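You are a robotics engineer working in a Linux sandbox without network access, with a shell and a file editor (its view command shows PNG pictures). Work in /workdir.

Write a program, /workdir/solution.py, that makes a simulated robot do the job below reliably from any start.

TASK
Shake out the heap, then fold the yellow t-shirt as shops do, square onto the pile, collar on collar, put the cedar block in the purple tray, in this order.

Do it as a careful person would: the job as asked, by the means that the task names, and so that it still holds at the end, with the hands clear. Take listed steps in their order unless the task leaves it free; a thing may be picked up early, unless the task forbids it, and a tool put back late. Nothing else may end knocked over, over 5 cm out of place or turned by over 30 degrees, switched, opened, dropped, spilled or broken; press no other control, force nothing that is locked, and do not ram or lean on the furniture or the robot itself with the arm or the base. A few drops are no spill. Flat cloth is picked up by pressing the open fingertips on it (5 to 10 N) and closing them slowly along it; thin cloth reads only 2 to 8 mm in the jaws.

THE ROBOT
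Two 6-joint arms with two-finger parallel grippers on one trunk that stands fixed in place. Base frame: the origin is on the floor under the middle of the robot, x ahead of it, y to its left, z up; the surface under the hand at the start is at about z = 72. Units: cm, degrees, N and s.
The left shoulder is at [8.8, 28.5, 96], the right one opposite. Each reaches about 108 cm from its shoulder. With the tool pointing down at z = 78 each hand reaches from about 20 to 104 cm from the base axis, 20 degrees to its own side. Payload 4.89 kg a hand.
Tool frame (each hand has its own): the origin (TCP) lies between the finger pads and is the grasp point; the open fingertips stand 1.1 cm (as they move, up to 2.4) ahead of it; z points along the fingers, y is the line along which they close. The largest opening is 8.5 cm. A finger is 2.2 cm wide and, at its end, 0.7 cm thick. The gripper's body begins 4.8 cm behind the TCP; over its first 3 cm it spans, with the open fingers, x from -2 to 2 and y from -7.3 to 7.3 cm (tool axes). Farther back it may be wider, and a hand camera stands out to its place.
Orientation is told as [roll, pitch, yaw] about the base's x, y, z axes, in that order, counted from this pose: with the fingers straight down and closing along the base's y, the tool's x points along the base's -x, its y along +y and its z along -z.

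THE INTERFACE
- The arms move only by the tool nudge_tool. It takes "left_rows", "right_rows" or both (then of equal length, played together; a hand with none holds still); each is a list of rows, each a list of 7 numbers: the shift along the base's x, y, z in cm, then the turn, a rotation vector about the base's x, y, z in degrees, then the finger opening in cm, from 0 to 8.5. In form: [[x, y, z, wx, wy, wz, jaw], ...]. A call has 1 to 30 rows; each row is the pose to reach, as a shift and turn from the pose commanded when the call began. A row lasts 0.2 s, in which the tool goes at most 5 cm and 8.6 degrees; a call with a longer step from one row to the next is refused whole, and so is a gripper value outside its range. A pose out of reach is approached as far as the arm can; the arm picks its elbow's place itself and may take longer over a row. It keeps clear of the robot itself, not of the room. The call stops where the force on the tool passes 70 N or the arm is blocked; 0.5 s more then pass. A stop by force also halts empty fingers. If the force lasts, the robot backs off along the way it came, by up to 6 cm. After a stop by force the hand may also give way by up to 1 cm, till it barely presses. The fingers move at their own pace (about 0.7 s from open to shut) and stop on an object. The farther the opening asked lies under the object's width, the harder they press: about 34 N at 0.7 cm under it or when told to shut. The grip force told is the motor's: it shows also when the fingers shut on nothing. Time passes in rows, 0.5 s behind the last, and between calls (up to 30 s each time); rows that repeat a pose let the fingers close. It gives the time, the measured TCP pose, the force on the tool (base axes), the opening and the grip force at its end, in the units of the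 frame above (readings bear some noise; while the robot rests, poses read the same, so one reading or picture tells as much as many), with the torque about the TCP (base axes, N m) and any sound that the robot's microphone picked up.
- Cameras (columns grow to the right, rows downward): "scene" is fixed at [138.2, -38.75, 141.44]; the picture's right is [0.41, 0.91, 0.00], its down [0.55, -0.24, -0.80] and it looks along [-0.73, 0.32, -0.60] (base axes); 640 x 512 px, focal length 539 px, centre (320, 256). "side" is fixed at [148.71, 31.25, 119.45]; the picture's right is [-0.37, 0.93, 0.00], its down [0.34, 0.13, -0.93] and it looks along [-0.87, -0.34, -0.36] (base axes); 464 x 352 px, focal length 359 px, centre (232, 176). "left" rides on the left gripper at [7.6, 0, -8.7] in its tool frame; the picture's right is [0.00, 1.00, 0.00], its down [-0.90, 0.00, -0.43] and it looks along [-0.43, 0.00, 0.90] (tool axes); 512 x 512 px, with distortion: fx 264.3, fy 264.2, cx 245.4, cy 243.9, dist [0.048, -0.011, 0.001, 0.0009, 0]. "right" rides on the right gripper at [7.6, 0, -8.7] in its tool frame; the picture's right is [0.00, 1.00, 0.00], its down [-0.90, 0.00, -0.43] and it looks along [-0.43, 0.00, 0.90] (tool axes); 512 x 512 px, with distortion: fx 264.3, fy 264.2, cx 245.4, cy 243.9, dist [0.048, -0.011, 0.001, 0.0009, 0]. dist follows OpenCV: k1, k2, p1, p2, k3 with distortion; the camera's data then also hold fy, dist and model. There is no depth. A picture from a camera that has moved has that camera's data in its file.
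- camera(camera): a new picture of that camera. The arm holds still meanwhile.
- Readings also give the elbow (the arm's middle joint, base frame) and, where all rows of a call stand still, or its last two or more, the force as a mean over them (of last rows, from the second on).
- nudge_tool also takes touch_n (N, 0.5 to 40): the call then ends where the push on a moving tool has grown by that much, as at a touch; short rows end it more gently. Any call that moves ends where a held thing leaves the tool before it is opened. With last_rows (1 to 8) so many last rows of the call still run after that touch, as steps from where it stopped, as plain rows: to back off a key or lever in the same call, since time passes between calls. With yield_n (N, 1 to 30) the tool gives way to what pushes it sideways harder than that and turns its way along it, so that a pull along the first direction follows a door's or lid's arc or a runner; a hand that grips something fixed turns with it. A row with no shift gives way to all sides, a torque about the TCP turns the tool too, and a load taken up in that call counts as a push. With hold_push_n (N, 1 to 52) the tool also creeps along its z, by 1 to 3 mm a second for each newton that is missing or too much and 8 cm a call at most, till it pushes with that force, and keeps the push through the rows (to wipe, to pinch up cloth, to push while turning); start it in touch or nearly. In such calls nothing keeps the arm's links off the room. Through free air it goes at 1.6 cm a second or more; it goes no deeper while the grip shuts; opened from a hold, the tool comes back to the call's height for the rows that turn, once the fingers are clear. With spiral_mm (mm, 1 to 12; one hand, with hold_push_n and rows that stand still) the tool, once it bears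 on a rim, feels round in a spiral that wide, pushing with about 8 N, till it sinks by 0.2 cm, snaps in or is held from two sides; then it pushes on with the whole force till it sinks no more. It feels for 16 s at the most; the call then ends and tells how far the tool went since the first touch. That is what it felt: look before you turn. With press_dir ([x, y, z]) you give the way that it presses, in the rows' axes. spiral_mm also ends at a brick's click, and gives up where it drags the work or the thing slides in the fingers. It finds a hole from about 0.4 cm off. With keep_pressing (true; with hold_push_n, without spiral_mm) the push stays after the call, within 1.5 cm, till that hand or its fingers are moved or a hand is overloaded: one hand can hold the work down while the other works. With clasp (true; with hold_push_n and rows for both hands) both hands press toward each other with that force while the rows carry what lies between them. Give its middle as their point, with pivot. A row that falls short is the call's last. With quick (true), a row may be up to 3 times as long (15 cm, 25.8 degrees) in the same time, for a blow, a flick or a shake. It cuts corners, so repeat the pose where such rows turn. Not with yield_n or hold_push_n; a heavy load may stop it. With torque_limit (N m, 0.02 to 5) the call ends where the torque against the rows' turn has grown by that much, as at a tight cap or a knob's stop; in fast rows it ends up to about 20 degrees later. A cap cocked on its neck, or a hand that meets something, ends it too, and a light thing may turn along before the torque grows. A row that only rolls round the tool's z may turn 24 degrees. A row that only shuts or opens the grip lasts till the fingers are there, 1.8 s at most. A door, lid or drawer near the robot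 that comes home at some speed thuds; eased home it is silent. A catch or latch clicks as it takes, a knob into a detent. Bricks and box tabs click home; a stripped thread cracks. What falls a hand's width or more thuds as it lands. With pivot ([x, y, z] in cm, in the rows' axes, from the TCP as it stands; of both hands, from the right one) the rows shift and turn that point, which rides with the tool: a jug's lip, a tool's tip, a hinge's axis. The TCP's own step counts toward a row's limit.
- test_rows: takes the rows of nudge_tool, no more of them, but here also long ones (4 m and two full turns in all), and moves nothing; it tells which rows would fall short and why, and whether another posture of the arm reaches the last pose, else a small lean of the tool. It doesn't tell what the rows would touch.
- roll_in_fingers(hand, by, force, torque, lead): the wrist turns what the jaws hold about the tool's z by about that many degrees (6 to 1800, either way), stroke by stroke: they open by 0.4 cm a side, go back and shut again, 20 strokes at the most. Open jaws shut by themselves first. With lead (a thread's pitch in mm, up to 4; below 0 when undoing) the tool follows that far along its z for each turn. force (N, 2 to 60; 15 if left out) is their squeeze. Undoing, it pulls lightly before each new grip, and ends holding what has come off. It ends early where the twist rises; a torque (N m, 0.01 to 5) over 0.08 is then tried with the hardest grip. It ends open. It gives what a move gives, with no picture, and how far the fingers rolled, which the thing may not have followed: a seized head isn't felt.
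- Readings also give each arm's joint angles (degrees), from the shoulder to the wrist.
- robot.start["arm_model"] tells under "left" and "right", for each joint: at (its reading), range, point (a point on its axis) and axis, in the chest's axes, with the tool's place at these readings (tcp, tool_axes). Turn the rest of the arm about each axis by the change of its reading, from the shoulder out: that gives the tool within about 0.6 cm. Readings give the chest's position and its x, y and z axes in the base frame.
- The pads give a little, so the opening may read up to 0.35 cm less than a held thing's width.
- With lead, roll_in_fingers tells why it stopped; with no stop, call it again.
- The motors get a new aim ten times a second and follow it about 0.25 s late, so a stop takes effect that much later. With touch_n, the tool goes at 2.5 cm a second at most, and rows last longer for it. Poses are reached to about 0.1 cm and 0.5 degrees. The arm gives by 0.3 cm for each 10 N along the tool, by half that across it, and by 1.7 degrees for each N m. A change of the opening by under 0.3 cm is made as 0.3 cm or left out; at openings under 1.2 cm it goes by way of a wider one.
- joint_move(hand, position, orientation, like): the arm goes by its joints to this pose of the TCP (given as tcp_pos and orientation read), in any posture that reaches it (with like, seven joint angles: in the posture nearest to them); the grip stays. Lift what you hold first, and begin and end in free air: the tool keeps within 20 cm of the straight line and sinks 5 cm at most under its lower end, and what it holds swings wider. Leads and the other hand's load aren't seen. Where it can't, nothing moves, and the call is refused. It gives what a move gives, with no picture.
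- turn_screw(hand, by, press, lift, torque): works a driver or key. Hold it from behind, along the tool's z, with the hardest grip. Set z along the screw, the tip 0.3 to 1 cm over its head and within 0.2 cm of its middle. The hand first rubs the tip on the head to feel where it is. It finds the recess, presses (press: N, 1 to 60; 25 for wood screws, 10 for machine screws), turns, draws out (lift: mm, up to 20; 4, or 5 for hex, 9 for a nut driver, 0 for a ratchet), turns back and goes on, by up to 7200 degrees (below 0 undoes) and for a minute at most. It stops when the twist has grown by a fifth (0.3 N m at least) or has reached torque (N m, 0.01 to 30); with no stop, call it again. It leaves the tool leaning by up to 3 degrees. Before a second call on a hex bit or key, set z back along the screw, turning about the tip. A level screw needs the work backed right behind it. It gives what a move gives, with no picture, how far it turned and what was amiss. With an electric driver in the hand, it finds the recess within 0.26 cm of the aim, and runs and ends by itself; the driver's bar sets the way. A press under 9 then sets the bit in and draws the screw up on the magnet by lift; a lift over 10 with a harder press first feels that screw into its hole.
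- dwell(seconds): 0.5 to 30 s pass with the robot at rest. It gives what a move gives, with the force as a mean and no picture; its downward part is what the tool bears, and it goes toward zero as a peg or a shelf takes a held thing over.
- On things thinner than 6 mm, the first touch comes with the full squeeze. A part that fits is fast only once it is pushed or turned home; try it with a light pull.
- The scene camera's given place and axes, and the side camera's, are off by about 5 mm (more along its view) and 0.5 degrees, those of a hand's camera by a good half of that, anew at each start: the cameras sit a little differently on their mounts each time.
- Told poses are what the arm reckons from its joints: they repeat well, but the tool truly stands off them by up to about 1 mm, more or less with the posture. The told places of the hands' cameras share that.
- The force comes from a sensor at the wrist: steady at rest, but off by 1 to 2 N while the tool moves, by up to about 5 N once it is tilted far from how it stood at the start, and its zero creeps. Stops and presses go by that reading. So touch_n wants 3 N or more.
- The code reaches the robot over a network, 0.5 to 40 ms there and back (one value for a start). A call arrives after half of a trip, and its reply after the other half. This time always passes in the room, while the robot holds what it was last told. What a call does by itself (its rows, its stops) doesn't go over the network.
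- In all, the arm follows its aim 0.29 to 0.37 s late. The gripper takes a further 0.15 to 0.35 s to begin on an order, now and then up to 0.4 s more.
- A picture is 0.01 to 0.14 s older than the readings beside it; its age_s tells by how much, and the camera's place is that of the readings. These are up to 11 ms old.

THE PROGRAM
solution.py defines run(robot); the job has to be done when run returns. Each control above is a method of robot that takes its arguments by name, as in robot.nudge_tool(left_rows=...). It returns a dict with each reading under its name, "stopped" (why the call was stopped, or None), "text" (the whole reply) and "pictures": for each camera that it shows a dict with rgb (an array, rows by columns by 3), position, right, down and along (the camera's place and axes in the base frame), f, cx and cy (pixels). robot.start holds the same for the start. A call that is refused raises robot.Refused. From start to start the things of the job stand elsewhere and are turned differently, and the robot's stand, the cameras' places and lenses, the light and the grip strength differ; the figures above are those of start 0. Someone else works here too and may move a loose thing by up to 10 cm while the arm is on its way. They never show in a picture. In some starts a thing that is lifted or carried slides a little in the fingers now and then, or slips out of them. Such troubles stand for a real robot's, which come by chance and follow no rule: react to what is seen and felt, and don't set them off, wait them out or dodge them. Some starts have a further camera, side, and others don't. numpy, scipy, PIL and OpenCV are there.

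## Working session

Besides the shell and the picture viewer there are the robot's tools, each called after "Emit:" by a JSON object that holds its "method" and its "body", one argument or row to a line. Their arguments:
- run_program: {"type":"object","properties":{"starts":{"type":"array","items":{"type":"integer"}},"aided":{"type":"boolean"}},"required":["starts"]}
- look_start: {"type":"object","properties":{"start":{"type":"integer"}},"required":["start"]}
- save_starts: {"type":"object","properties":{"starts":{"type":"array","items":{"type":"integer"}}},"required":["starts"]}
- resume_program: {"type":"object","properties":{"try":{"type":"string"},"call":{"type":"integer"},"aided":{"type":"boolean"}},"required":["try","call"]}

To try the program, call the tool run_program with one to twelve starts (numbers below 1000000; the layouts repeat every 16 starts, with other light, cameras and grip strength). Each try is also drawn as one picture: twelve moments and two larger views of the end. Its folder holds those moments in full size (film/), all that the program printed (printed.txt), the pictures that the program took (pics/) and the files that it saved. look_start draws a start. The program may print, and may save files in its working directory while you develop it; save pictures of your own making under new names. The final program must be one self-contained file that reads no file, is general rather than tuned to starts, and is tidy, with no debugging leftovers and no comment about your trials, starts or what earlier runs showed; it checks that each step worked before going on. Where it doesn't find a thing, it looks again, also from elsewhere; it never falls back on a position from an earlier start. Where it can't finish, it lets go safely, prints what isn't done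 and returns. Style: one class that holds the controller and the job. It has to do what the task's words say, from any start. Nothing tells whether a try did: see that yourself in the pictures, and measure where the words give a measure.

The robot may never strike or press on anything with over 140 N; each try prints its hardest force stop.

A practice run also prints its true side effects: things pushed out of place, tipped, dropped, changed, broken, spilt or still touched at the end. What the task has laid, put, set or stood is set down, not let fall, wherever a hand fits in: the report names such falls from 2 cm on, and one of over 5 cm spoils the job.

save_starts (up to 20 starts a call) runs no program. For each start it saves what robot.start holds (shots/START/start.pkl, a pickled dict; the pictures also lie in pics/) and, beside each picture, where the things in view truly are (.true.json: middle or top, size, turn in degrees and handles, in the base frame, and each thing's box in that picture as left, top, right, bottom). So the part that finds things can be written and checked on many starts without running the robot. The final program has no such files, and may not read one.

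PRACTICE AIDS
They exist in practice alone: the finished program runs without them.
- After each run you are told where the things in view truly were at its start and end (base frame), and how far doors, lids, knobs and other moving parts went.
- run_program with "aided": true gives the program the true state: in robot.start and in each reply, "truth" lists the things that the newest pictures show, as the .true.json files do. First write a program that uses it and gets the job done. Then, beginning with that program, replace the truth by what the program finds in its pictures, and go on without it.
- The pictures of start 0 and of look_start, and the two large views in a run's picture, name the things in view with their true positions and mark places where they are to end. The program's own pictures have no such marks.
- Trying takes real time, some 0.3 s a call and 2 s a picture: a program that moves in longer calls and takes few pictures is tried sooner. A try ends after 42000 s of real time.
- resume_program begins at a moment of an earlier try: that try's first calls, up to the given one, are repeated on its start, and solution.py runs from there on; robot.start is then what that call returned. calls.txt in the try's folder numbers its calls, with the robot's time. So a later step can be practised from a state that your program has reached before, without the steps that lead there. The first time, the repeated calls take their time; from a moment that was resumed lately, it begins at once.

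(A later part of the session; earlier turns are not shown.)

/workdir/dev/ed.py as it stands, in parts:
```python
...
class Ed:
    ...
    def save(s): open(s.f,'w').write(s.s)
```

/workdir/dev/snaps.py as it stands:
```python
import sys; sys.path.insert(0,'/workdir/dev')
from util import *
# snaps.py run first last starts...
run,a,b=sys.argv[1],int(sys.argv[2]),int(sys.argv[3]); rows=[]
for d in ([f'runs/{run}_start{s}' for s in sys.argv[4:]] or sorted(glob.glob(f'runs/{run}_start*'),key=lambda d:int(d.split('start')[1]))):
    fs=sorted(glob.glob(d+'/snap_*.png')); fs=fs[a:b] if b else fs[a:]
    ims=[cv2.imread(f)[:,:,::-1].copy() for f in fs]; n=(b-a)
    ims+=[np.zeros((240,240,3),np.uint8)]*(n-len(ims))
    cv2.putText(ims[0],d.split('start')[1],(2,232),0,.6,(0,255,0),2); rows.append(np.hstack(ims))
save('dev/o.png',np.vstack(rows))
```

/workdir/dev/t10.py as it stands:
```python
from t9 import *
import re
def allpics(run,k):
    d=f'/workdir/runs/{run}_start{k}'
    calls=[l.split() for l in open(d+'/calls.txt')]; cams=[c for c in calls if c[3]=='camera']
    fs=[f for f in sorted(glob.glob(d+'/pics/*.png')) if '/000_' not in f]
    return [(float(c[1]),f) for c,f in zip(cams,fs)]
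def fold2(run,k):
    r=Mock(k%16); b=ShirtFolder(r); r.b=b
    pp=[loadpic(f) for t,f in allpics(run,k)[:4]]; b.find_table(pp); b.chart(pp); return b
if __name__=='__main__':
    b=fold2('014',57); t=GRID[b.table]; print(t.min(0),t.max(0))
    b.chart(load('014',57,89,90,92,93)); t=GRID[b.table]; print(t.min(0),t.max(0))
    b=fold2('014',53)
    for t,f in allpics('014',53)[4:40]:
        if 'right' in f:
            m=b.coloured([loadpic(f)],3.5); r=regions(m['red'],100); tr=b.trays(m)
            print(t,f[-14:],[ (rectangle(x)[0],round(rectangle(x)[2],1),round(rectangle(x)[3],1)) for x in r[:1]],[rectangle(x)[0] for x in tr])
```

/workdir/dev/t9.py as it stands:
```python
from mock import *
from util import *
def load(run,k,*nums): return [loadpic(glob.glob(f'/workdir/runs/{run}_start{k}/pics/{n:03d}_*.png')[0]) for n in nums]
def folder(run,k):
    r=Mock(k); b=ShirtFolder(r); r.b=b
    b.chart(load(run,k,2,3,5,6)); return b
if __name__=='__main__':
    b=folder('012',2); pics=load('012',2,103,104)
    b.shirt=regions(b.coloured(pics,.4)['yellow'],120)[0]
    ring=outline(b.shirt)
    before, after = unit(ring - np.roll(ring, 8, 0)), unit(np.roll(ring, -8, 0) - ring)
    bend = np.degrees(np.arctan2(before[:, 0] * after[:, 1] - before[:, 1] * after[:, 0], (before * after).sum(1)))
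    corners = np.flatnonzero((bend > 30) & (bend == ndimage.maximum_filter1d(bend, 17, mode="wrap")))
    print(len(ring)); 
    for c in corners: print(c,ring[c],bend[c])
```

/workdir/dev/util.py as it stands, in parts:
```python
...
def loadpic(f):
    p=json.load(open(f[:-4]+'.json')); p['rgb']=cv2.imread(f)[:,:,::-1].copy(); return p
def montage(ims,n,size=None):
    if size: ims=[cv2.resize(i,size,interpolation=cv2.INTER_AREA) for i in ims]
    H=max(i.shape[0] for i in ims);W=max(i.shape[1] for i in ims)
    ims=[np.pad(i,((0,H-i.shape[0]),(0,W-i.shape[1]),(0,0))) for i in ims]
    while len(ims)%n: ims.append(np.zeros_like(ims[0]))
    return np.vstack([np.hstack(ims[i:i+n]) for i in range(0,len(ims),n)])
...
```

Emit:
{"method": "run_program", "body": {
  "starts": [89,105,39,40,44,47,46,51,1602,1610,3205,4804]
}}

```text
start 89: the program ran to its end; ended at 237 s after 123 calls; force stops 0; side effects: none; picture: runs/015_start89/film.png
truly, at the start (base frame, cm): yellow t-shirt middle [71.4, 32.4, 75.2], its own corners (two of the hem, then the upper outer ends) [[72.7, 40.3, 72.1], [71.9, 33.0, 72.1], [60.8, 29.6, 72.1], [80.1, 36.2, 72.1]], the middle of its top edge [67.5, 24.7, 72.5], 21% lying open; cedar block middle [95.6, 30.4, 73.1], turned 71.0 degrees; purple tray top [98.0, -40.4, 72.6], turned 89.0 degrees
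truly, at the end (base frame, cm): yellow t-shirt middle [81.1, -40.9, 78.3], its own corners (two of the hem, then the upper outer ends) [[74.8, -45.3, 77.5], [74.5, -37.2, 77.4], [77.7, -37.2, 79.5], [77.5, -44.3, 77.6]], the middle of its top edge [69.1, -40.7, 76.3], 27% lying open; cedar block middle [98.3, -40.5, 73.7], turned 90.0 degrees; purple tray top [98.0, -40.4, 72.6], turned 89.0 degrees; yellow cleaning cloth middle [32.7, 67.7, 88.1], its own corners [[43.1, 75.7, 88.2], [23.4, 76.3, 88.1], [22.7, 60.4, 88.1], [42.3, 59.8, 88.1]], 100% lying open

start 105: the program ran to its end; ended at 244 s after 129 calls; force stops 0; side effects: none; picture: runs/015_start105/film.png
truly, at the start (base frame, cm): yellow t-shirt middle [71.4, 32.4, 75.2], its own corners (two of the hem, then the upper outer ends) [[72.7, 40.3, 72.1], [71.9, 33.0, 72.1], [60.8, 29.6, 72.1], [80.1, 36.2, 72.1]], the middle of its top edge [67.5, 24.7, 72.5], 21% lying open; cedar block middle [95.6, 30.4, 73.1], turned 71.0 degrees; purple tray top [98.0, -40.4, 72.6], turned 89.0 degrees; yellow cleaning cloth middle [32.7, 67.7, 88.1], its own corners [[43.1, 75.7, 88.2], [23.4, 76.3, 88.1], [22.7, 60.4, 88.1], [42.3, 59.8, 88.1]], 100% lying open
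truly, at the end (base frame, cm): yellow t-shirt middle [80.8, -41.1, 78.4], its own corners (two of the hem, then the upper outer ends) [[73.4, -47.2, 78.0], [73.4, -35.1, 78.4], [77.5, -36.9, 78.1], [75.2, -44.8, 77.8]], the middle of its top edge [69.1, -42.5, 76.9], 27% lying open; cedar block middle [98.1, -40.6, 73.7], turned 88.0 degrees; purple tray top [98.0, -40.4, 72.6], turned 89.0 degrees; yellow cleaning cloth middle [32.7, 67.7, 88.1], its own corners [[43.1, 75.7, 88.2], [23.4, 76.3, 88.1], [22.7, 60.4, 88.1], [42.3, 59.8, 88.1]], 100% lying open

start 39: the program ran to its end; ended at 246 s after 130 calls; force stops 0; side effects: none; picture: runs/015_start39/film.png
truly, at the start (base frame, cm): yellow t-shirt middle [71.0, 32.5, 75.2], its own corners (two of the hem, then the upper outer ends) [[69.5, 40.4, 72.1], [71.2, 33.3, 72.1], [61.8, 26.4, 72.1], [77.9, 39.0, 72.1]], the middle of its top edge [69.8, 23.9, 72.5], 21% lying open; cedar block middle [93.7, 29.7, 73.1], turned 106.0 degrees; purple tray top [94.3, -40.0, 72.6], turned 90.0 degrees; folded red t-shirt middle [77.2, -40.5, 75.7], turned 91.0 degrees; folded blue t-shirt middle [77.7, -39.9, 73.6], turned 89.0 degrees; order board middle [81.5, -40.0, 73.5], turned 90.0 degrees
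truly, at the end (base frame, cm): yellow t-shirt middle [78.7, -39.7, 78.3], its own corners (two of the hem, then the upper outer ends) [[69.9, -46.8, 77.6], [70.8, -35.5, 78.3], [75.3, -33.7, 79.5], [75.3, -42.0, 77.4]], the middle of its top edge [67.6, -38.5, 77.1], 26% lying open; cedar block middle [94.4, -40.0, 73.7], turned 90.0 degrees; purple tray top [94.3, -40.0, 72.6], turned 90.0 degrees; yellow cleaning cloth middle [27.7, 67.8, 88.1], its own corners [[38.1, 75.7, 88.2], [18.4, 76.3, 88.1], [17.6, 60.5, 88.1], [37.3, 59.8, 88.1]], 100% lying open

start 40: the program ran to its end; ended at 241 s after 126 calls; force stops 0; side effects: none; picture: runs/015_start40/film.png
truly, at the start (base frame, cm): yellow t-shirt middle [72.2, 37.8, 75.2], its own corners (two of the hem, then the upper outer ends) [[72.1, 45.7, 72.1], [72.6, 38.4, 72.1], [62.1, 33.3, 72.1], [80.1, 42.9, 72.1]], the middle of its top edge [69.5, 29.5, 72.5], 21% lying open; cedar block middle [91.8, 36.6, 73.1], turned 90.0 degrees; purple tray top [94.3, -35.0, 72.6], turned 90.0 degrees; yellow cleaning cloth middle [27.7, 72.8, 88.1], its own corners [[38.1, 80.7, 88.2], [18.4, 81.3, 88.1], [17.6, 65.5, 88.1], [37.3, 64.8, 88.1]], 100% lying open
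truly, at the end (base frame, cm): yellow t-shirt middle [78.8, -35.1, 78.3], its own corners (two of the hem, then the upper outer ends) [[71.0, -40.2, 77.3], [72.4, -30.2, 78.8], [75.0, -30.2, 79.0], [75.0, -39.2, 79.1]], the middle of its top edge [68.4, -34.4, 77.4], 27% lying open; cedar block middle [94.9, -35.0, 73.7], turned 90.0 degrees; purple tray top [94.3, -35.0, 72.6], turned 90.0 degrees; yellow cleaning cloth middle [27.7, 72.8, 88.1], its own corners [[38.1, 80.7, 88.2], [18.4, 81.3, 88.1], [17.6, 65.5, 88.1], [37.3, 64.8, 88.1]], 100% lying open

start 44: the program ran to its end; ended at 244 s after 123 calls; force stops 0; side effects: none; picture: runs/015_start44/film.png
truly, at the start (base frame, cm): yellow t-shirt middle [69.9, 32.2, 75.2], its own corners (two of the hem, then the upper outer ends) [[70.5, 40.1, 72.1], [70.3, 32.8, 72.1], [59.4, 28.7, 72.1], [78.3, 36.5, 72.1]], the middle of its top edge [66.4, 24.2, 72.5], 21% lying open; cedar block middle [89.8, 30.6, 73.1], turned 111.0 degrees; purple tray top [94.3, -40.0, 72.6], turned 90.0 degrees; folded red t-shirt middle [77.2, -40.5, 75.7], turned 91.0 degrees; folded blue t-shirt middle [77.7, -39.9, 73.6], turned 89.0 degrees; yellow cleaning cloth middle [27.7, 67.7, 88.1], its own corners [[38.1, 75.7, 88.2], [18.4, 76.3, 88.1], [17.7, 60.4, 88.1], [37.3, 59.8, 88.1]], 100% lying open
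truly, at the end (base frame, cm): yellow t-shirt middle [78.3, -39.9, 78.3], its own corners (two of the hem, then the upper outer ends) [[70.3, -45.1, 77.8], [72.2, -35.7, 78.4], [76.7, -34.4, 78.6], [72.4, -41.9, 77.7]], the middle of its top edge [66.4, -39.0, 77.3], 27% lying open; cedar block middle [94.4, -40.0, 73.7], turned 90.0 degrees; purple tray top [94.3, -40.0, 72.6], turned 90.0 degrees; yellow cleaning cloth middle [27.7, 67.7, 88.1], its own corners [[38.1, 75.7, 88.2], [18.4, 76.3, 88.1], [17.7, 60.4, 88.1], [37.3, 59.8, 88.1]], 100% lying open; detergent pod middle [27.5, 81.0, 89.3], turned 87.0 degrees

start 47: the program ran to its end; ended at 268 s after 146 calls; force stops 0; side effects: none; picture: runs/015_start47/film.png
truly, at the start (base frame, cm): yellow t-shirt middle [89.4, -45.4, 75.2], its own corners (two of the hem, then the upper outer ends) [[88.7, -53.3, 72.1], [89.0, -46.0, 72.1], [99.9, -41.9, 72.1], [81.0, -49.7, 72.1]], the middle of its top edge [92.9, -37.4, 72.5], 20% lying open; cedar block middle [61.0, -34.5, 73.1], turned -105.0 degrees; purple tray top [61.0, 35.3, 72.6], turned -89.0 degrees
truly, at the end (base frame, cm): yellow t-shirt middle [76.9, 35.3, 78.3], its own corners (two of the hem, then the upper outer ends) [[82.6, 40.6, 78.3], [84.4, 30.8, 78.7], [79.9, 29.9, 79.5], [80.0, 36.4, 77.6]], the middle of its top edge [87.8, 35.4, 76.9], 27% lying open; cedar block middle [61.0, 32.8, 73.7], turned -94.0 degrees; purple tray top [61.0, 35.3, 72.6], turned -89.0 degrees; order board middle [73.7, 35.4, 73.5], turned -89.0 degrees
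Setback: an arm was held up: stopped in row 13 (left hand): the held thing left the tool; the commanded pose is now the measured one

start 46: the program ran to its end; ended at 442 s after 281 calls; force stops 0; side effects: none; picture: runs/015_start46/film.png
truly, at the start (base frame, cm): yellow t-shirt middle [92.4, -41.1, 75.2], its own corners (two of the hem, then the upper outer ends) [[93.0, -49.0, 72.1], [92.0, -41.8, 72.1], [102.1, -35.9, 72.1], [84.8, -46.8, 72.1]], the middle of its top edge [94.4, -32.7, 72.5], 21% lying open; cedar block middle [63.2, -34.1, 73.1], turned -94.0 degrees; purple tray top [60.7, 35.0, 72.6], turned -90.0 degrees
truly, at the end (base frame, cm): yellow t-shirt middle [77.0, 35.0, 78.2], its own corners (two of the hem, then the upper outer ends) [[83.2, 39.5, 78.9], [84.9, 30.0, 77.9], [80.8, 28.4, 78.0], [82.7, 38.2, 77.9]], the middle of its top edge [88.7, 33.3, 76.9], 29% lying open; cedar block middle [60.9, 24.9, 74.2], turned -72.0 degrees; purple tray top [60.7, 35.0, 72.6], turned -90.0 degrees; order board middle [73.5, 35.0, 73.5], turned -90.0 degrees
Setback: an arm was held up: stopped in row 13 (left hand): the held thing left the tool; the commanded pose is now the measured one
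Setback: the block would not go in the tray
Setback: the block would not go in the tray
Not done: putting the block in the tray

start 51: the program ran to its end; ended at 211 s after 109 calls; force stops 0; side effects: none; picture: runs/015_start51/film.png
truly, at the start (base frame, cm): yellow t-shirt middle [64.2, -18.2, 75.2], its own corners (two of the hem, then the upper outer ends) [[62.5, -25.9, 72.1], [63.7, -18.7, 72.1], [75.0, -16.1, 72.1], [55.3, -21.4, 72.1]], the middle of its top edge [68.7, -10.7, 72.5], 21% lying open; cedar block middle [37.6, -9.8, 73.1], turned -61.0 degrees; purple tray top [37.6, 60.1, 72.6], turned -90.0 degrees; folded red t-shirt middle [54.7, 60.6, 75.7], turned -89.0 degrees; folded blue t-shirt middle [54.1, 60.0, 73.6], turned -91.0 degrees
truly, at the end (base frame, cm): yellow t-shirt middle [52.6, 59.6, 78.2], its own corners (two of the hem, then the upper outer ends) [[59.6, 66.1, 77.5], [60.8, 55.1, 77.3], [57.5, 55.8, 77.7], [55.9, 65.4, 78.7]], the middle of its top edge [64.0, 59.1, 76.9], 27% lying open; cedar block middle [37.5, 59.8, 73.7], turned -90.0 degrees; purple tray top [37.6, 60.1, 72.6], turned -90.0 degrees; folded red t-shirt middle [54.6, 60.6, 75.7], turned -89.0 degrees; order board middle [50.4, 60.1, 73.5], turned -90.0 degrees; folded blue t-shirt middle [54.1, 60.0, 73.6], turned -91.0 degrees

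start 1602: the program ran to its end; ended at 602 s after 306 calls; force stops 0; side effects: none; picture: runs/015_start1602/film.png
truly, at the start (base frame, cm): yellow t-shirt middle [68.1, 33.0, 75.2], its own corners (two of the hem, then the upper outer ends) [[68.7, 40.9, 72.1], [68.5, 33.6, 72.1], [57.6, 29.5, 72.1], [76.5, 37.3, 72.1]], the middle of its top edge [64.6, 25.0, 72.5], 21% lying open; cedar block middle [92.2, 31.0, 73.1], turned 110.0 degrees; purple tray top [94.3, -40.0, 72.6], turned 90.0 degrees; yellow cleaning cloth middle [27.7, 67.7, 88.1], its own corners [[38.1, 75.7, 88.2], [18.4, 76.3, 88.1], [17.7, 60.4, 88.1], [37.3, 59.8, 88.1]], 100% lying open
truly, at the end (base frame, cm): yellow t-shirt middle [77.4, -40.1, 78.2], its own corners (two of the hem, then the upper outer ends) [[71.3, -47.3, 77.6], [70.4, -35.4, 77.4], [71.4, -35.0, 78.5], [72.8, -44.7, 78.0]], the middle of its top edge [65.3, -40.9, 76.4], 29% lying open; cedar block middle [95.0, -40.1, 73.7], turned 90.0 degrees; purple tray top [94.3, -40.0, 72.6], turned 90.0 degrees; yellow cleaning cloth middle [27.7, 67.7, 88.1], its own corners [[38.1, 75.7, 88.2], [18.4, 76.3, 88.1], [17.7, 60.4, 88.1], [37.3, 59.8, 88.1]], 100% lying open
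Setback: injected at check_pile
Setback: an arm was held up: out of reach
Setback: an arm was held up: stopped in row 12 (left hand): the held thing left the tool; the commanded pose is now the measured one

start 1610: the program ran to its end; ended at 482 s after 244 calls; force stops 0; side effects: none; picture: runs/015_start1610/film.png
truly, at the start (base frame, cm): yellow t-shirt middle [88.7, -39.6, 75.2], its own corners (two of the hem, then the upper outer ends) [[88.7, -47.5, 72.1], [88.3, -40.2, 72.1], [98.8, -35.1, 72.1], [80.7, -44.7, 72.1]], the middle of its top edge [91.4, -31.3, 72.5], 20% lying open; cedar block middle [66.0, -33.0, 73.1], turned -115.0 degrees; purple tray top [60.7, 35.0, 72.6], turned -90.0 degrees; order board middle [73.5, 35.0, 73.5], turned -90.0 degrees
truly, at the end (base frame, cm): yellow t-shirt middle [76.5, 35.1, 78.3], its own corners (two of the hem, then the upper outer ends) [[82.2, 40.1, 79.1], [84.4, 30.6, 78.5], [79.6, 28.5, 78.5], [80.3, 40.6, 79.2]], the middle of its top edge [87.6, 36.4, 76.9], 27% lying open; cedar block middle [60.8, 34.7, 73.7], turned -90.0 degrees; purple tray top [60.7, 35.0, 72.6], turned -90.0 degrees; order board middle [73.5, 35.0, 73.5], turned -90.0 degrees
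Setback: injected at check_pile

start 3205: the program ran to its end; ended at 673 s after 335 calls; force stops 0; side effects: none; picture: runs/015_start3205/film.png
truly, at the start (base frame, cm): yellow t-shirt middle [68.9, 38.9, 75.2], its own corners (two of the hem, then the upper outer ends) [[67.5, 46.7, 72.1], [69.1, 39.6, 72.1], [59.6, 32.9, 72.1], [75.9, 45.2, 72.1]], the middle of its top edge [67.5, 30.3, 72.5], 21% lying open; cedar block middle [88.9, 32.3, 73.1], turned 97.0 degrees; purple tray top [94.3, -35.0, 72.6], turned 90.0 degrees; yellow cleaning cloth middle [27.7, 72.7, 88.1], its own corners [[38.1, 80.7, 88.2], [18.4, 81.3, 88.1], [17.7, 65.4, 88.1], [37.3, 64.8, 88.1]], 100% lying open
truly, at the end (base frame, cm): yellow t-shirt middle [78.1, -35.3, 78.2], its own corners (two of the hem, then the upper outer ends) [[71.0, -41.7, 77.9], [71.1, -30.9, 77.9], [73.3, -31.5, 78.5], [74.1, -40.3, 77.8]], the middle of its top edge [66.2, -35.2, 77.2], 28% lying open; cedar block middle [94.3, -35.1, 73.7], turned 90.0 degrees; purple tray top [94.3, -35.0, 72.6], turned 90.0 degrees; yellow cleaning cloth middle [27.7, 72.7, 88.1], its own corners [[38.1, 80.7, 88.2], [18.4, 81.3, 88.1], [17.7, 65.4, 88.1], [37.3, 64.8, 88.1]], 100% lying open
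Setback: injected at fold_hem
Setback: the shirt would not lie flat

start 4804: the program ran to its end; ended at 662 s after 307 calls; force stops 0; side effects: none; picture: runs/015_start4804/film.png
truly, at the start (base frame, cm): yellow t-shirt middle [71.4, -30.2, 75.2], its own corners (two of the hem, then the upper outer ends) [[70.9, -38.1, 72.1], [71.0, -30.8, 72.1], [81.8, -26.5, 72.1], [63.1, -34.8, 72.1]], the middle of its top edge [74.7, -22.1, 72.5], 21% lying open; cedar block middle [45.3, -25.9, 73.1], turned -71.0 degrees; purple tray top [40.8, 45.6, 72.6], turned -90.0 degrees
truly, at the end (base frame, cm): yellow t-shirt middle [56.6, 45.8, 78.5], its own corners (two of the hem, then the upper outer ends) [[63.3, 53.5, 77.6], [64.0, 41.2, 77.7], [59.7, 39.1, 78.4], [59.6, 47.5, 78.2]], the middle of its top edge [66.8, 45.8, 76.9], 26% lying open; cedar block middle [40.9, 45.6, 73.7], turned -90.0 degrees; purple tray top [40.8, 45.6, 72.6], turned -90.0 degrees; folded red t-shirt middle [57.8, 46.2, 75.7], turned -89.0 degrees; order board middle [53.6, 45.6, 73.5], turned -90.0 degrees; folded blue t-shirt middle [57.3, 45.5, 73.6], turned -91.0 degrees
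Setback: injected at shake
Setback: the shirt would not lie flat
```

```bash
cd /workdir; for s in 89 105 39 40 44 47 46 51 1602 1610 3205 4804; do echo "== $s"; grep -E "package|on pile|SETBACK|front|!" runs/015_start$s/log.txt | grep -v "stops so far: [0-9]*$" | cut -c1-230; done; python dev/fin.py 015 300 6 "on pile:-1:0" 89 105 39 40 44 47 46 51 1602 1610 3205 4804
```

```text
== 89
[  795  82.1] front [4.0, 3.5999999046325684]
[ 1018 111.9] front [4.800000190734863, 6.099999904632568]
[ 1410 162.1] package [74.0, 0.0, -179.8] [22.0, 18.5] 0.07
[ 1751 188.1] on pile [1.3, -0.0] 2.63 [23.9, 19.4] 0.13 [[1.3, 0.2], [-1.1, -0.2]]
[ 1751 188.1] front [68.19999694824219]
== 105
[  680  68.7]     ! stopped in row 7 (left hand): the arm was blocked (arm near the other arm); the commanded pose is now the measured one
[  814  84.1] front [6.300000190734863, 6.300000190734863]
[ 1051 115.0] front [6.800000190734863, 5.900000095367432]
[ 1491 168.3] package [74.0, 0.9, -174.3] [21.9, 18.4] 0.07
[ 1783 194.4] on pile [1.5, 0.4] 4.79 [23.6, 18.8] 0.14 [[2.3, 0.8], [-0.9, -0.6]]
[ 1783 194.4] front [80.30000305175781]
== 39
[  671  72.3]     ! stopped in row 6 (left hand): the arm was blocked (arm near the other arm); the commanded pose is now the measured one
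[  806  87.4] front [5.099999904632568, 5.300000190734863]
[ 1041 118.0] front [7.199999809265137, 7.0]
[ 1468 171.1] package [74.4, 1.0, -179.0] [21.0, 19.3] 0.07
[ 1783 196.0] on pile [-0.1, -0.4] -2.96 [22.0, 19.8] 0.12 [[-1.2, -0.4], [-0.1, 0.9]]
[ 1783 196.0] front [65.69999694824219]
== 40
[  804  84.3] front [4.099999904632568, 5.699999809265137]
[ 1031 114.4] front [7.199999809265137, 9.899999618530273]
[ 1424 166.8] package [73.9, 5.9, -179.3] [21.8, 18.5] 0.06
[ 1747 191.9] on pile [-0.8, -0.3] -3.16 [22.0, 19.6] 0.09 [[-1.1, -0.4], [0.5, 0.6]]
[ 1747 191.9] front [70.30000305175781]
== 44
[  658  71.3]     ! stopped in row 7 (left hand): the arm was blocked (arm near the other arm); the commanded pose is now the measured one
[  795  87.0] front [6.199999809265137, 5.300000190734863]
[ 1020 117.8] front [5.199999809265137, 7.800000190734863]
[ 1412 169.5] package [73.9, 0.9, -183.7] [21.9, 19.0] 0.07
[ 1736 195.0] on pile [0.3, -0.5] -2.5 [22.8, 18.8] 0.08 [[-0.2, -0.6], [-0.1, 0.5]]
[ 1736 195.0] front [113.0999984741211]
== 47
[  836  90.0] front [6.400000095367432, 7.400000095367432]
[ 1072 120.2] front [5.400000095367432, 5.599999904632568]
[ 1075 124.1]     ! right hand out of reach, approached as far as the arm can: row 10 (row 10: the arm would meet the other arm; short by 1.2 cm and 0.0 degrees)
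[ 1518 176.0] package [61.4, -6.6, -2.0] [21.7, 18.8] 0.06
[ 1821 201.5] on pile [-0.1, -0.4] 1.66 [21.6, 18.9] 0.09 [[-0.7, -0.4], [-0.5, 0.1]]
[ 1821 201.5] front [46.099998474121094]
[ 1871 258.8]     ! stopped in row 13 (left hand): the held thing left the tool; the commanded pose is now the measured one
[ 1871 258.8] SETBACK an arm was held up: stopped in row 13 (left hand): the held thing left the tool; the commanded pose is now the measured one
== 46
[  859  92.7] front [7.199999809265137, 5.5]
[ 1095 121.9] front [5.099999904632568, 5.0]
[ 1332 152.0] front [4.099999904632568, 4.599999904632568]
[ 1567 180.3] front [5.699999809265137, 8.0]
[ 1569 183.4]     ! left hand out of reach, approached as far as the arm can: row 10 (row 10: the arm would meet the other arm; short by 1.9 cm and 0.0 degrees) / right hand out of reach, approached as far as the arm can: row 10 (
[ 1570 184.2]     ! right hand out of reach, approached as far as the arm can: row 1 (row 1: the arm would meet the other arm; short by 3.7 cm and 0.0 degrees)
[ 1631 190.2]     ! left hand out of reach, approached as far as the arm can: row 2 (row 2: the arm would meet the other arm; short by 1.7 cm and 3.0 degrees)
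[ 1891 233.9] package [61.9, -6.1, 2.0] [23.0, 19.0] 0.08
[ 2105 261.9] on pile [0.1, -0.6] -2.26 [23.0, 19.5] 0.07 [[-0.0, -0.5], [-0.3, 0.8]]
[ 2105 261.9] front [44.599998474121094]
[ 2137 292.6]     ! stopped in row 13 (left hand): the held thing left the tool; the commanded pose is now the measured one
[ 2137 292.6] SETBACK an arm was held up: stopped in row 13 (left hand): the held thing left the tool; the commanded pose is now the measured one
[ 2218 373.0] SETBACK the block would not go in the tray
[ 2288 440.2] SETBACK the block would not go in the tray
== 51
[  663  71.4] front [5.400000095367432, 6.900000095367432]
[  921 101.5] front [6.900000095367432, 6.800000190734863]
[ 1319 157.1] package [55.3, -0.4, 0.7] [22.3, 17.9] 0.06
[ 1690 185.3] on pile [-0.9, -1.2] -1.24 [22.3, 18.8] 0.09 [[-1.3, -1.4], [0.7, 1.1]]
[ 1690 185.3] front [43.0]
== 1602
[  653  68.0]     ! stopped in row 8 (left hand): the arm was blocked (arm near the other arm); the commanded pose is now the measured one
[  806  85.3] front [4.699999809265137, 4.800000190734863]
[ 1054 116.8] front [6.099999904632568, 7.900000095367432]
[ 1454 168.3] package [73.6, -0.5, -175.8] [22.3, 18.6] 0.07
[ 1778 195.5] on pile [1.1, -0.0] -2.09 [22.9, 19.0] 0.1 [[0.9, -0.1], [-1.0, 0.3]]
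[ 1778 195.5] front [76.5999984741211]
[ 1778 195.5] SETBACK injected at check_pile
[ 3056 314.6]     ! right hand out of reach, approached as far as the arm can: row 15 (row 15: the arm would meet the other arm; short by 1.4 cm and 2.0 degrees)
[ 3087 315.5]     ! right hand out of reach, approached as far as the arm can: row 1 (row 1: the arm would meet the other arm; short by 2.4 cm and 3.0 degrees)
[ 3149 316.6]     ! right hand out of reach, approached as far as the arm can: row 1 (row 1: the arm would meet the other arm; short by 2.1 cm and 3.0 degrees)
[ 3187 317.7]     ! right hand out of reach, approached as far as the arm can: row 2 (row 2: the arm would meet the other arm; short by 2.6 cm and 3.0 degrees)
[ 3187 317.7] SETBACK an arm was held up: out of reach
[ 3597 329.4]     ! right hand out of reach, approached as far as the arm can: row 2 (row 2: the arm would meet the other arm; short by 3.3 cm and 0.0 degrees)
[ 4793 382.4]     ! stopped in row 8 (left hand): the arm was blocked (arm near the other arm); the commanded pose is now the measured one
[ 5131 399.7] front [7.900000095367432, 5.800000190734863]
[ 5841 431.4] front [6.400000095367432, 4.900000095367432]
[ 6871 486.2] package [73.6, -1.2, -180.8] [22.3, 18.3] 0.05
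[ 7696 514.3] on pile [0.9, -0.1] 0.47 [23.0, 19.2] 0.11 [[1.1, 0.1], [-0.8, 0.2]]
[ 7696 514.3] front [63.0]
[ 7751 556.5]     ! stopped in row 12 (left hand): the held thing left the tool; the commanded pose is now the measured one
[ 7751 556.5] SETBACK an arm was held up: stopped in row 12 (left hand): the held thing left the tool; the commanded pose is now the measured one
== 1610
[  938  92.3] front [6.900000095367432, 6.300000190734863]
[ 1151 121.7] front [5.599999904632568, 3.9000000953674316]
[ 1154 124.8]     ! right hand out of reach, approached as far as the arm can: row 10 (row 10: the arm would meet the other arm; short by 0.5 cm and 0.0 degrees)
[ 1573 175.9] package [60.0, -6.0, 0.1] [21.5, 18.5] 0.05
[ 1850 200.8] on pile [0.4, -0.1] -0.01 [22.0, 18.6] 0.07 [[-0.2, -0.4], [-0.8, -0.1]]
[ 1850 200.8] front [44.20000076293945]
[ 1850 200.8] SETBACK injected at check_pile
[ 3346 327.8] front [6.400000095367432, 3.5]
[ 3947 358.8] front [2.799999952316284, 5.900000095367432]
[ 4976 413.2] package [60.0, -6.7, -3.1] [21.7, 18.5] 0.07
[ 5976 438.7] on pile [-0.2, -0.3] 1.38 [21.9, 18.3] 0.08 [[-0.7, -0.6], [-0.4, 0.0]]
[ 5976 438.7] front [46.79999923706055]
== 3205
[  682  68.1]     ! left hand out of reach, approached as far as the arm can: row 6 (row 6: the arm would meet the other arm; short by 0.3 cm and 0.0 degrees)
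[  811  83.4] front [6.599999904632568, 6.099999904632568]
[ 1073 116.2] front [5.599999904632568, 5.199999809265137]
[ 1513 167.0] SETBACK injected at fold_hem
[ 6384 439.3] SETBACK the shirt would not lie flat
[ 6996 480.4] front [7.599999904632568, 6.400000095367432]
[ 7645 512.0] front [8.100000381469727, 4.300000190734863]
[ 8542 566.3] package [73.0, 2.6, -177.3] [21.9, 18.1] 0.06
[ 9205 592.4] on pile [0.3, -0.2] -1.56 [23.0, 18.8] 0.09 [[0.3, -0.5], [0.0, 0.3]]
[ 9205 592.4] front [60.79999923706055]
== 4804
[  748  77.2] SETBACK injected at shake
[ 3472 348.7]     ! stopped in row 7 (left hand): the arm was blocked (arm near the other arm); the commanded pose is now the measured one
[ 3798 360.7] SETBACK the shirt would not lie flat
[ 6741 495.3] front [7.199999809265137, 5.300000190734863]
[ 7340 526.0] front [6.300000190734863, 5.400000095367432]
[ 8483 594.4] package [55.5, 2.2, 0.6] [21.6, 18.5] 0.07
[ 9235 620.1] on pile [-0.4, -0.1] -0.17 [21.5, 18.8] 0.08 [[-1.3, -0.3], [-0.4, -0.2]]
[ 9235 620.1] front [59.0]
```

View /workdir/dev/o.png

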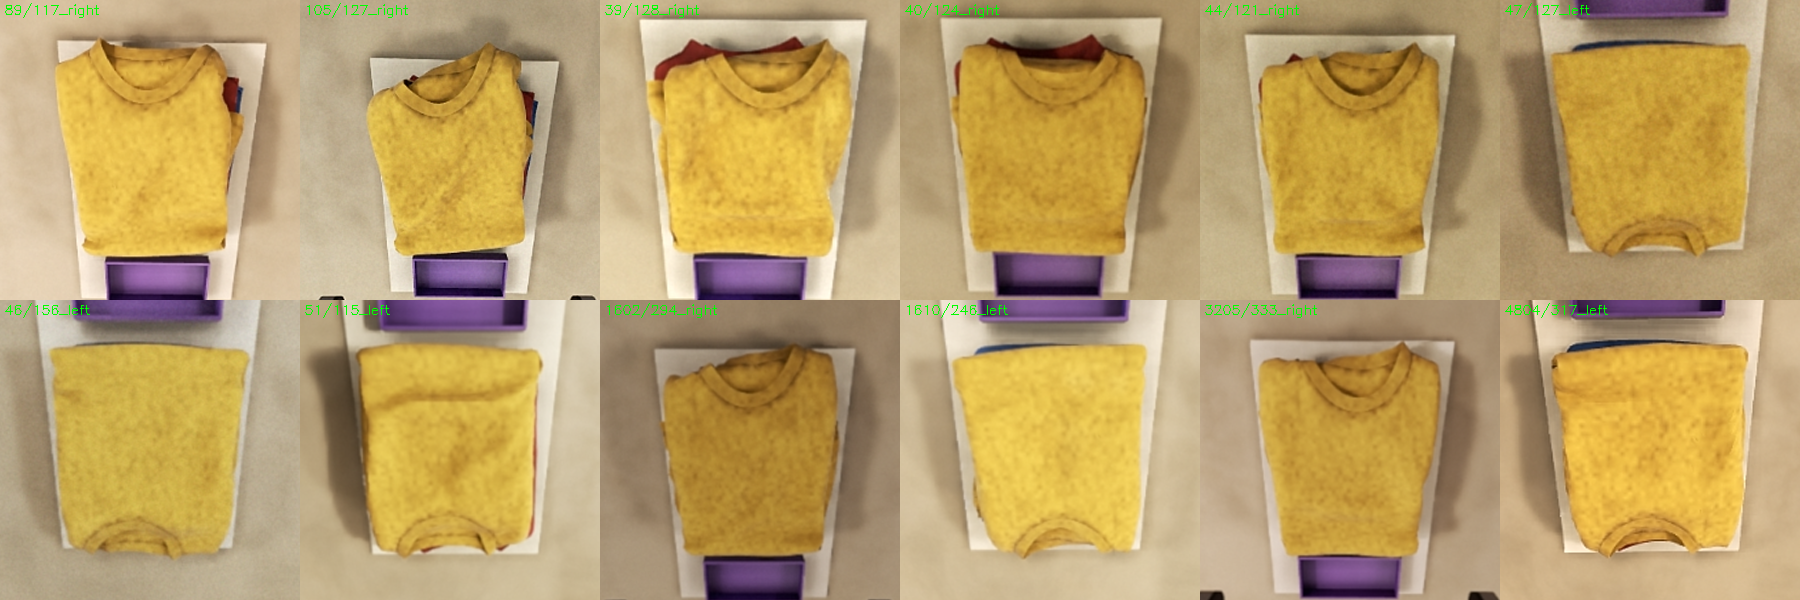

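```bash
cd /workdir && for s in 46 47 1602; do echo "== $s"; tac runs/015_start$s/log.txt | sed '/on pile/q' | tac | grep -v "stops so far: [0-9]*$" | cut -c1-270 | head -42; done; python dev/snaps.py 015 -9 0 46 47; ls runs/015_start46/pics | grep png | tail -70 | head -30 | tr '\n' ' '
```

```text
== 46
[ 2105 261.9] on pile [0.1, -0.6] -2.26 [23.0, 19.5] 0.07 [[-0.0, -0.5], [-0.3, 0.8]]
[ 2105 261.9] front [44.599998474121094]
[ 2107 263.6] snap 12 [77.8, 34.9] 418
[ 2107 263.6] found [61.1, 34.9] 90.0 15.25 7.25
[ 2109 265.5] snap 13 [77.8, 34.9] 418
[ 2109 265.5] found [63.4, -34.0] 90.0 5.0 3.75
[ 2114 270.5]   gripped | [ 42. 41.9 102. 0.1 0.3 -0.1] F [0.0, -0.4, 0.3] T [7.0, 1.0] w 4.05 j -22 -22 | [ 63.4 -34. 72.4 -0.2 -0.2 -0.1] F [-0.3, 0.0, 0.6] T [1.0, -2.0] w 4.8 j -5 5
[ 2118 273.3]   carried | [ 42. 41.9 102. 0.1 0.3 -0.1] F [0.0, 0.0, 0.0] T [0.0, 1.0] w 4.05 j -22 -22 | [62. 0. 73.6 -0.2 -0.2 -0.1] F [-0.6, -0.3, -0.4] T [7.0, -9.0] w 4.8 j 26 -26
[ 2120 274.8]   set | [ 42. 41.9 102. 0.1 0.3 -0.1] F [0.1, 0.0, -0.2] T [1.0, 3.0] w 4.05 j -22 -22 | [62.1 0. 72.4 -0.2 -0.2 -0.1] F [-0.3, -0.3, 0.8] T [7.0, -3.0] w 4.8 j 26 -26
[ 2125 280.5] snap 14 [77.8, 34.9] 418
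[ 2125 280.5] found [61.1, 34.9] 90.0 15.25 7.25
[ 2128 283.6] snap 15 [77.8, 34.9] 418
[ 2128 283.6] found [62.2, 0.0] 90.0 5.0 3.5
[ 2133 289.5]   gripped | [62.3 -0.1 72.5 0.2 0.3 0.1] F [-0.2, -0.1, 0.0] T [0.0, -2.0] w 4.8 j 26 26 | [ 41.9 -42. 102. -0.1 -0. -0.2] F [-0.2, 0.2, -0.2] T [-2.0, -3.0] w 4.2 j -22 22
[ 2137 292.6]     ! stopped in row 13 (left hand): the held thing left the tool; the commanded pose is now the measured one
[ 2137 292.6] SETBACK an arm was held up: stopped in row 13 (left hand): the held thing left the tool; the commanded pose is now the measured one
[ 2154 312.2] snap 16 [77.8, 34.9] 418
[ 2154 312.2] found [61.1, 34.9] 90.0 15.25 7.25
[ 2155 313.3] snap 17 [77.8, 34.9] 418
[ 2155 313.3] found [61.7, 24.1] -75.96 6.12 3.15
[ 2164 320.5] snap 18 [77.8, 34.9] 418
[ 2164 320.5] found [61.1, 34.8] 90.0 15.5 7.25
[ 2166 321.6] snap 19 [77.8, 34.9] 418
[ 2166 321.6] found [61.7, 24.0] -75.96 5.88 3.15
[ 2172 328.2] snap 20 [77.8, 34.9] 418
[ 2172 328.2] found [61.1, 34.9] 90.0 15.25 7.25
[ 2174 329.4] snap 21 [77.8, 34.9] 418
[ 2174 329.4] found [61.7, 24.0] -75.96 6.18 3.15
[ 2181 335.8] snap 22 [77.8, 34.9] 418
[ 2181 335.8] found [61.1, 34.9] 90.0 15.25 7.25
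[ 2182 337.0] snap 23 [77.8, 34.9] 418
[ 2182 337.0] found [61.7, 24.0] -74.74 5.9 3.2
[ 2188 343.4] snap 24 [77.8, 34.9] 418
[ 2188 343.4] found [61.1, 34.9] 90.0 15.25 7.25
[ 2190 344.5] snap 25 [77.8, 34.9] 418
[ 2190 344.5] found [61.7, 24.0] -75.96 5.88 3.15
[ 2196 351.0] snap 26 [77.8, 34.9] 418
[ 2196 351.0] found [61.1, 34.9] 90.0 15.25 7.25
[ 2198 352.2] snap 27 [77.8, 34.9] 418
[ 2198 352.2] found [61.7, 23.9] -74.74 5.96 3.14
[ 2204 358.7] snap 28 [77.8, 34.9] 418
[ 2204 358.7] found [61.1, 34.8] 90.0 15.5 7.25
== 47
[ 1821 201.5] on pile [-0.1, -0.4] 1.66 [21.6, 18.9] 0.09 [[-0.7, -0.4], [-0.5, 0.1]]
[ 1821 201.5] front [46.099998474121094]
[ 1823 203.3] snap 10 [77.3, 35.2] 370
[ 1823 203.3] found [61.1, 34.9] 90.0 14.75 7.25
[ 1826 205.4] snap 11 [77.3, 35.2] 370
[ 1826 205.4] found [61.0, -34.4] 75.96 5.09 3.76
[ 1829 210.7]   gripped | [ 42. 42. 102. -0.2 0.2 -0.3] F [-0.6, 0.1, 0.5] T [-1.0, -8.0] w 4.0 j -22 -22 | [ 61. -34.5 72.4 -14.2 -0.2 0.1] F [-0.3, 0.8, -0.5] T [-15.0, -3.0] w 3.85 j 8 -8
[ 1833 215.8] snap 12 [77.3, 35.2] 370
[ 1834 215.8] found [61.1, 34.9] 90.0 14.75 7.25
[ 1836 219.2] snap 13 [77.3, 35.2] 370
[ 1836 219.2] found [67.7, -31.0] -20.56 4.39 2.31
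[ 1845 226.8] snap 14 [79.9, 36.0] 413
[ 1845 226.8] found [61.1, 34.9] 90.0 14.75 7.25
[ 1847 229.8] snap 15 [79.9, 36.0] 413
[ 1847 229.8] found [67.1, -32.6] 71.57 5.14 3.79
[ 1852 236.2]   gripped | [ 42. 41.9 101.9 -0.5 0.1 -0. ] F [-0.8, -0.5, 0.6] T [7.0, -14.0] w 4.0 j -22 -22 | [ 67.1 -32.6 72.4 -18.5 -0.2 -0.2] F [0.0, 0.4, -0.5] T [-6.0, -2.0] w 4.8 j 15 -15
[ 1855 239.1]   carried | [ 42. 41.9 101.9 -0.4 0.1 -0. ] F [-0.9, -0.1, 0.6] T [0.0, -16.0] w 4.0 j -22 -22 | [62. -0. 73.6 -0.1 0. 0.1] F [-0.5, -0.4, -0.2] T [4.0, -8.0] w 4.8 j 26 -26
[ 1856 240.7]   set | [ 42. 41.9 101.9 -0.5 0.1 -0. ] F [-0.8, -0.3, 0.8] T [3.0, -15.0] w 4.0 j -22 -22 | [62.1 -0. 72.4 -0.1 0. 0. ] F [-0.4, 0.7, 0.6] T [-9.0, -10.0] w 4.8 j 26 -26
[ 1861 247.3] snap 16 [79.9, 36.0] 413
[ 1861 247.3] found [61.1, 34.9] 90.0 14.75 7.25
[ 1864 249.9] snap 17 [79.9, 36.0] 413
[ 1864 249.9] found [62.1, -0.4] 90.0 4.75 3.75
[ 1868 255.3]   gripped | [62.1 -0.4 72.3 -0.4 0.2 -0. ] F [-0.7, -0.2, 1.5] T [2.0, -13.0] w 4.8 j 26 26 | [ 42. -42. 102. -0. 0.1 -0.3] F [-0.4, 0.7, -0.8] T [-12.0, -6.0] w 3.87 j -22 22
[ 1871 258.8]     ! stopped in row 13 (left hand): the held thing left the tool; the commanded pose is now the measured one
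[ 1871 258.8] SETBACK an arm was held up: stopped in row 13 (left hand): the held thing left the tool; the commanded pose is now the measured one
[ 1875 264.3] snap 18 [79.9, 36.0] 413
[ 1875 264.3] found [61.1, 34.9] 90.0 14.75 7.25
[ 1878 266.6] snap 19 [79.9, 36.0] 413
[ 1878 266.6] found [61.2, 32.2] 90.0 5.0 3.5
[ 1879 268.5] END
== 1602
[ 7696 514.3] on pile [0.9, -0.1] 0.47 [23.0, 19.2] 0.11 [[1.1, 0.1], [-0.8, 0.2]]
[ 7696 514.3] front [63.0]
[ 7698 516.0] snap 22 [76.7, -40.3] 394
[ 7698 516.0] found [94.4, -40.0] 90.0 14.5 7.25
[ 7702 519.3] snap 23 [76.7, -40.3] 394
[ 7702 519.3] found [91.6, 30.6] -69.44 5.27 3.89
[ 7708 524.6]   gripped | [91.5 30.7 72.5 20.3 -0.1 0.1] F [0.9, 0.7, -0.7] T [-10.0, 14.0] w 3.81 j 19 19 | [ 42. -42. 102. 0. -0.2 -0.2] F [0.5, -0.4, -0.3] T [8.0, 7.0] w 4.06 j -22 22
[ 7716 530.9] snap 24 [76.7, -40.3] 394
[ 7716 530.9] found [94.4, -40.0] 90.0 14.5 7.25
[ 7721 534.9] snap 25 [76.7, -40.3] 394
[ 7735 543.3] snap 26 [79.3, -41.3] 487
[ 7735 543.3] found [94.4, -40.0] -90.0 14.5 7.25
[ 7740 547.2] snap 27 [79.3, -41.3] 487
[ 7740 547.2] found [85.8, 30.5] -71.57 5.22 3.87
[ 7747 553.4]   gripped | [85.8 30.6 72.5 18.4 -0.1 0.2] F [0.3, 0.3, -0.4] T [-5.0, 7.0] w 4.8 j 17 17 | [ 42. -42. 102. 0. -0.2 0. ] F [0.1, -0.7, -0.6] T [12.0, 2.0] w 4.0 j -22 22
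[ 7751 556.5]     ! stopped in row 12 (left hand): the held thing left the tool; the commanded pose is now the measured one
[ 7751 556.5] SETBACK an arm was held up: stopped in row 12 (left hand): the held thing left the tool; the commanded pose is now the measured one
[ 7758 563.3] snap 28 [79.3, -41.3] 487
[ 7759 563.3] found [94.4, -40.0] 90.0 14.5 7.25
[ 7764 567.3] snap 29 [79.3, -41.3] 487
[ 7764 567.3] found [72.0, 10.1] 90.0 5.25 4.5
[ 7777 575.6] snap 30 [79.2, -41.3] 486
[ 7777 575.6] found [94.4, -40.0] 90.0 14.5 7.25
[ 7782 578.9] snap 31 [79.2, -41.3] 486
[ 7782 578.9] found [71.9, 9.9] -81.87 5.23 3.89
[ 7789 586.3]   gripped | [ 42.1 42. 102. 0.2 0. 0. ] F [1.0, -0.4, -0.6] T [5.0, 15.0] w 4.0 j -22 -22 | [71.9 9.9 72.5 8. -0.3 -0. ] F [0.0, -0.9, -0.2] T [16.0, -3.0] w 4.8 j 21 -21
[ 7797 590.9]   carried | [ 42.1 42. 102. 0.2 0. 0. ] F [1.2, -1.0, -0.4] T [13.0, 18.0] w 4.0 j -22 -22 | [ 94.4 -40.1 76.6 0.1 -0.2 0.2] F [0.7, 0.2, -0.7] T [-1.0, 12.0] w 4.8 j -8 7
[ 7801 593.5]   set | [ 42.1 42. 102. 0.2 0. 0. ] F [1.2, -0.9, -0.6] T [13.0, 19.0] w 4.0 j -22 -22 | [ 94.4 -40.1 73. 0.2 -0.2 0.1] F [0.7, -0.7, 1.1] T [11.0, 9.0] w 4.8 j -8 8
[ 7807 597.9] snap 32 [79.2, -41.3] 486
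[ 7807 597.9] found [94.4, -40.0] 90.0 14.5 7.25
[ 7810 599.2] snap 33 [79.2, -41.3] 486
[ 7810 599.2] found [95.2, -40.1] 90.0 4.75 3.5
[ 7813 602.4] END
009_left.png 011_right.png 022_left.png 023_right.png 034_side.png 039_left.png 040_right.png 051_side.png 057_left.png 058_right.png 068_side.png 073_left.png 074_right.png 084_side.png 089_left.png 090_right.png 100_side.png 105_left.png 106_right.png 115_side.png 119_left.png 120_right.png 125_side.png 129_left.png 130_right.png 136_side.png 139_left.png 140_right.png 142_left.png 148_side.png 
```

```bash
cd /workdir/dev && python - <<'EOF'
from t10 import *
P=allpics('015',46); fs=[f for t,f in P if 312<t<323]
print(fs)
ims=[loadpic(f)['rgb'] for f in fs[:2]]
P=allpics('015',47); fs=[f for t,f in P if 264<t<268 or 219<t<219.5]
ims+=[loadpic(f)['rgb'] for f in fs]
P=allpics('015',1602); fs=[f for t,f in P if 534<t<536]
ims+=[loadpic(f)['rgb'] for f in fs]
save('o.png',montage(ims,3))
EOF
```

```text
['/workdir/runs/015_start46/pics/185_left.png', '/workdir/runs/015_start46/pics/187_left.png', '/workdir/runs/015_start46/pics/194_left.png', '/workdir/runs/015_start46/pics/196_left.png']
```

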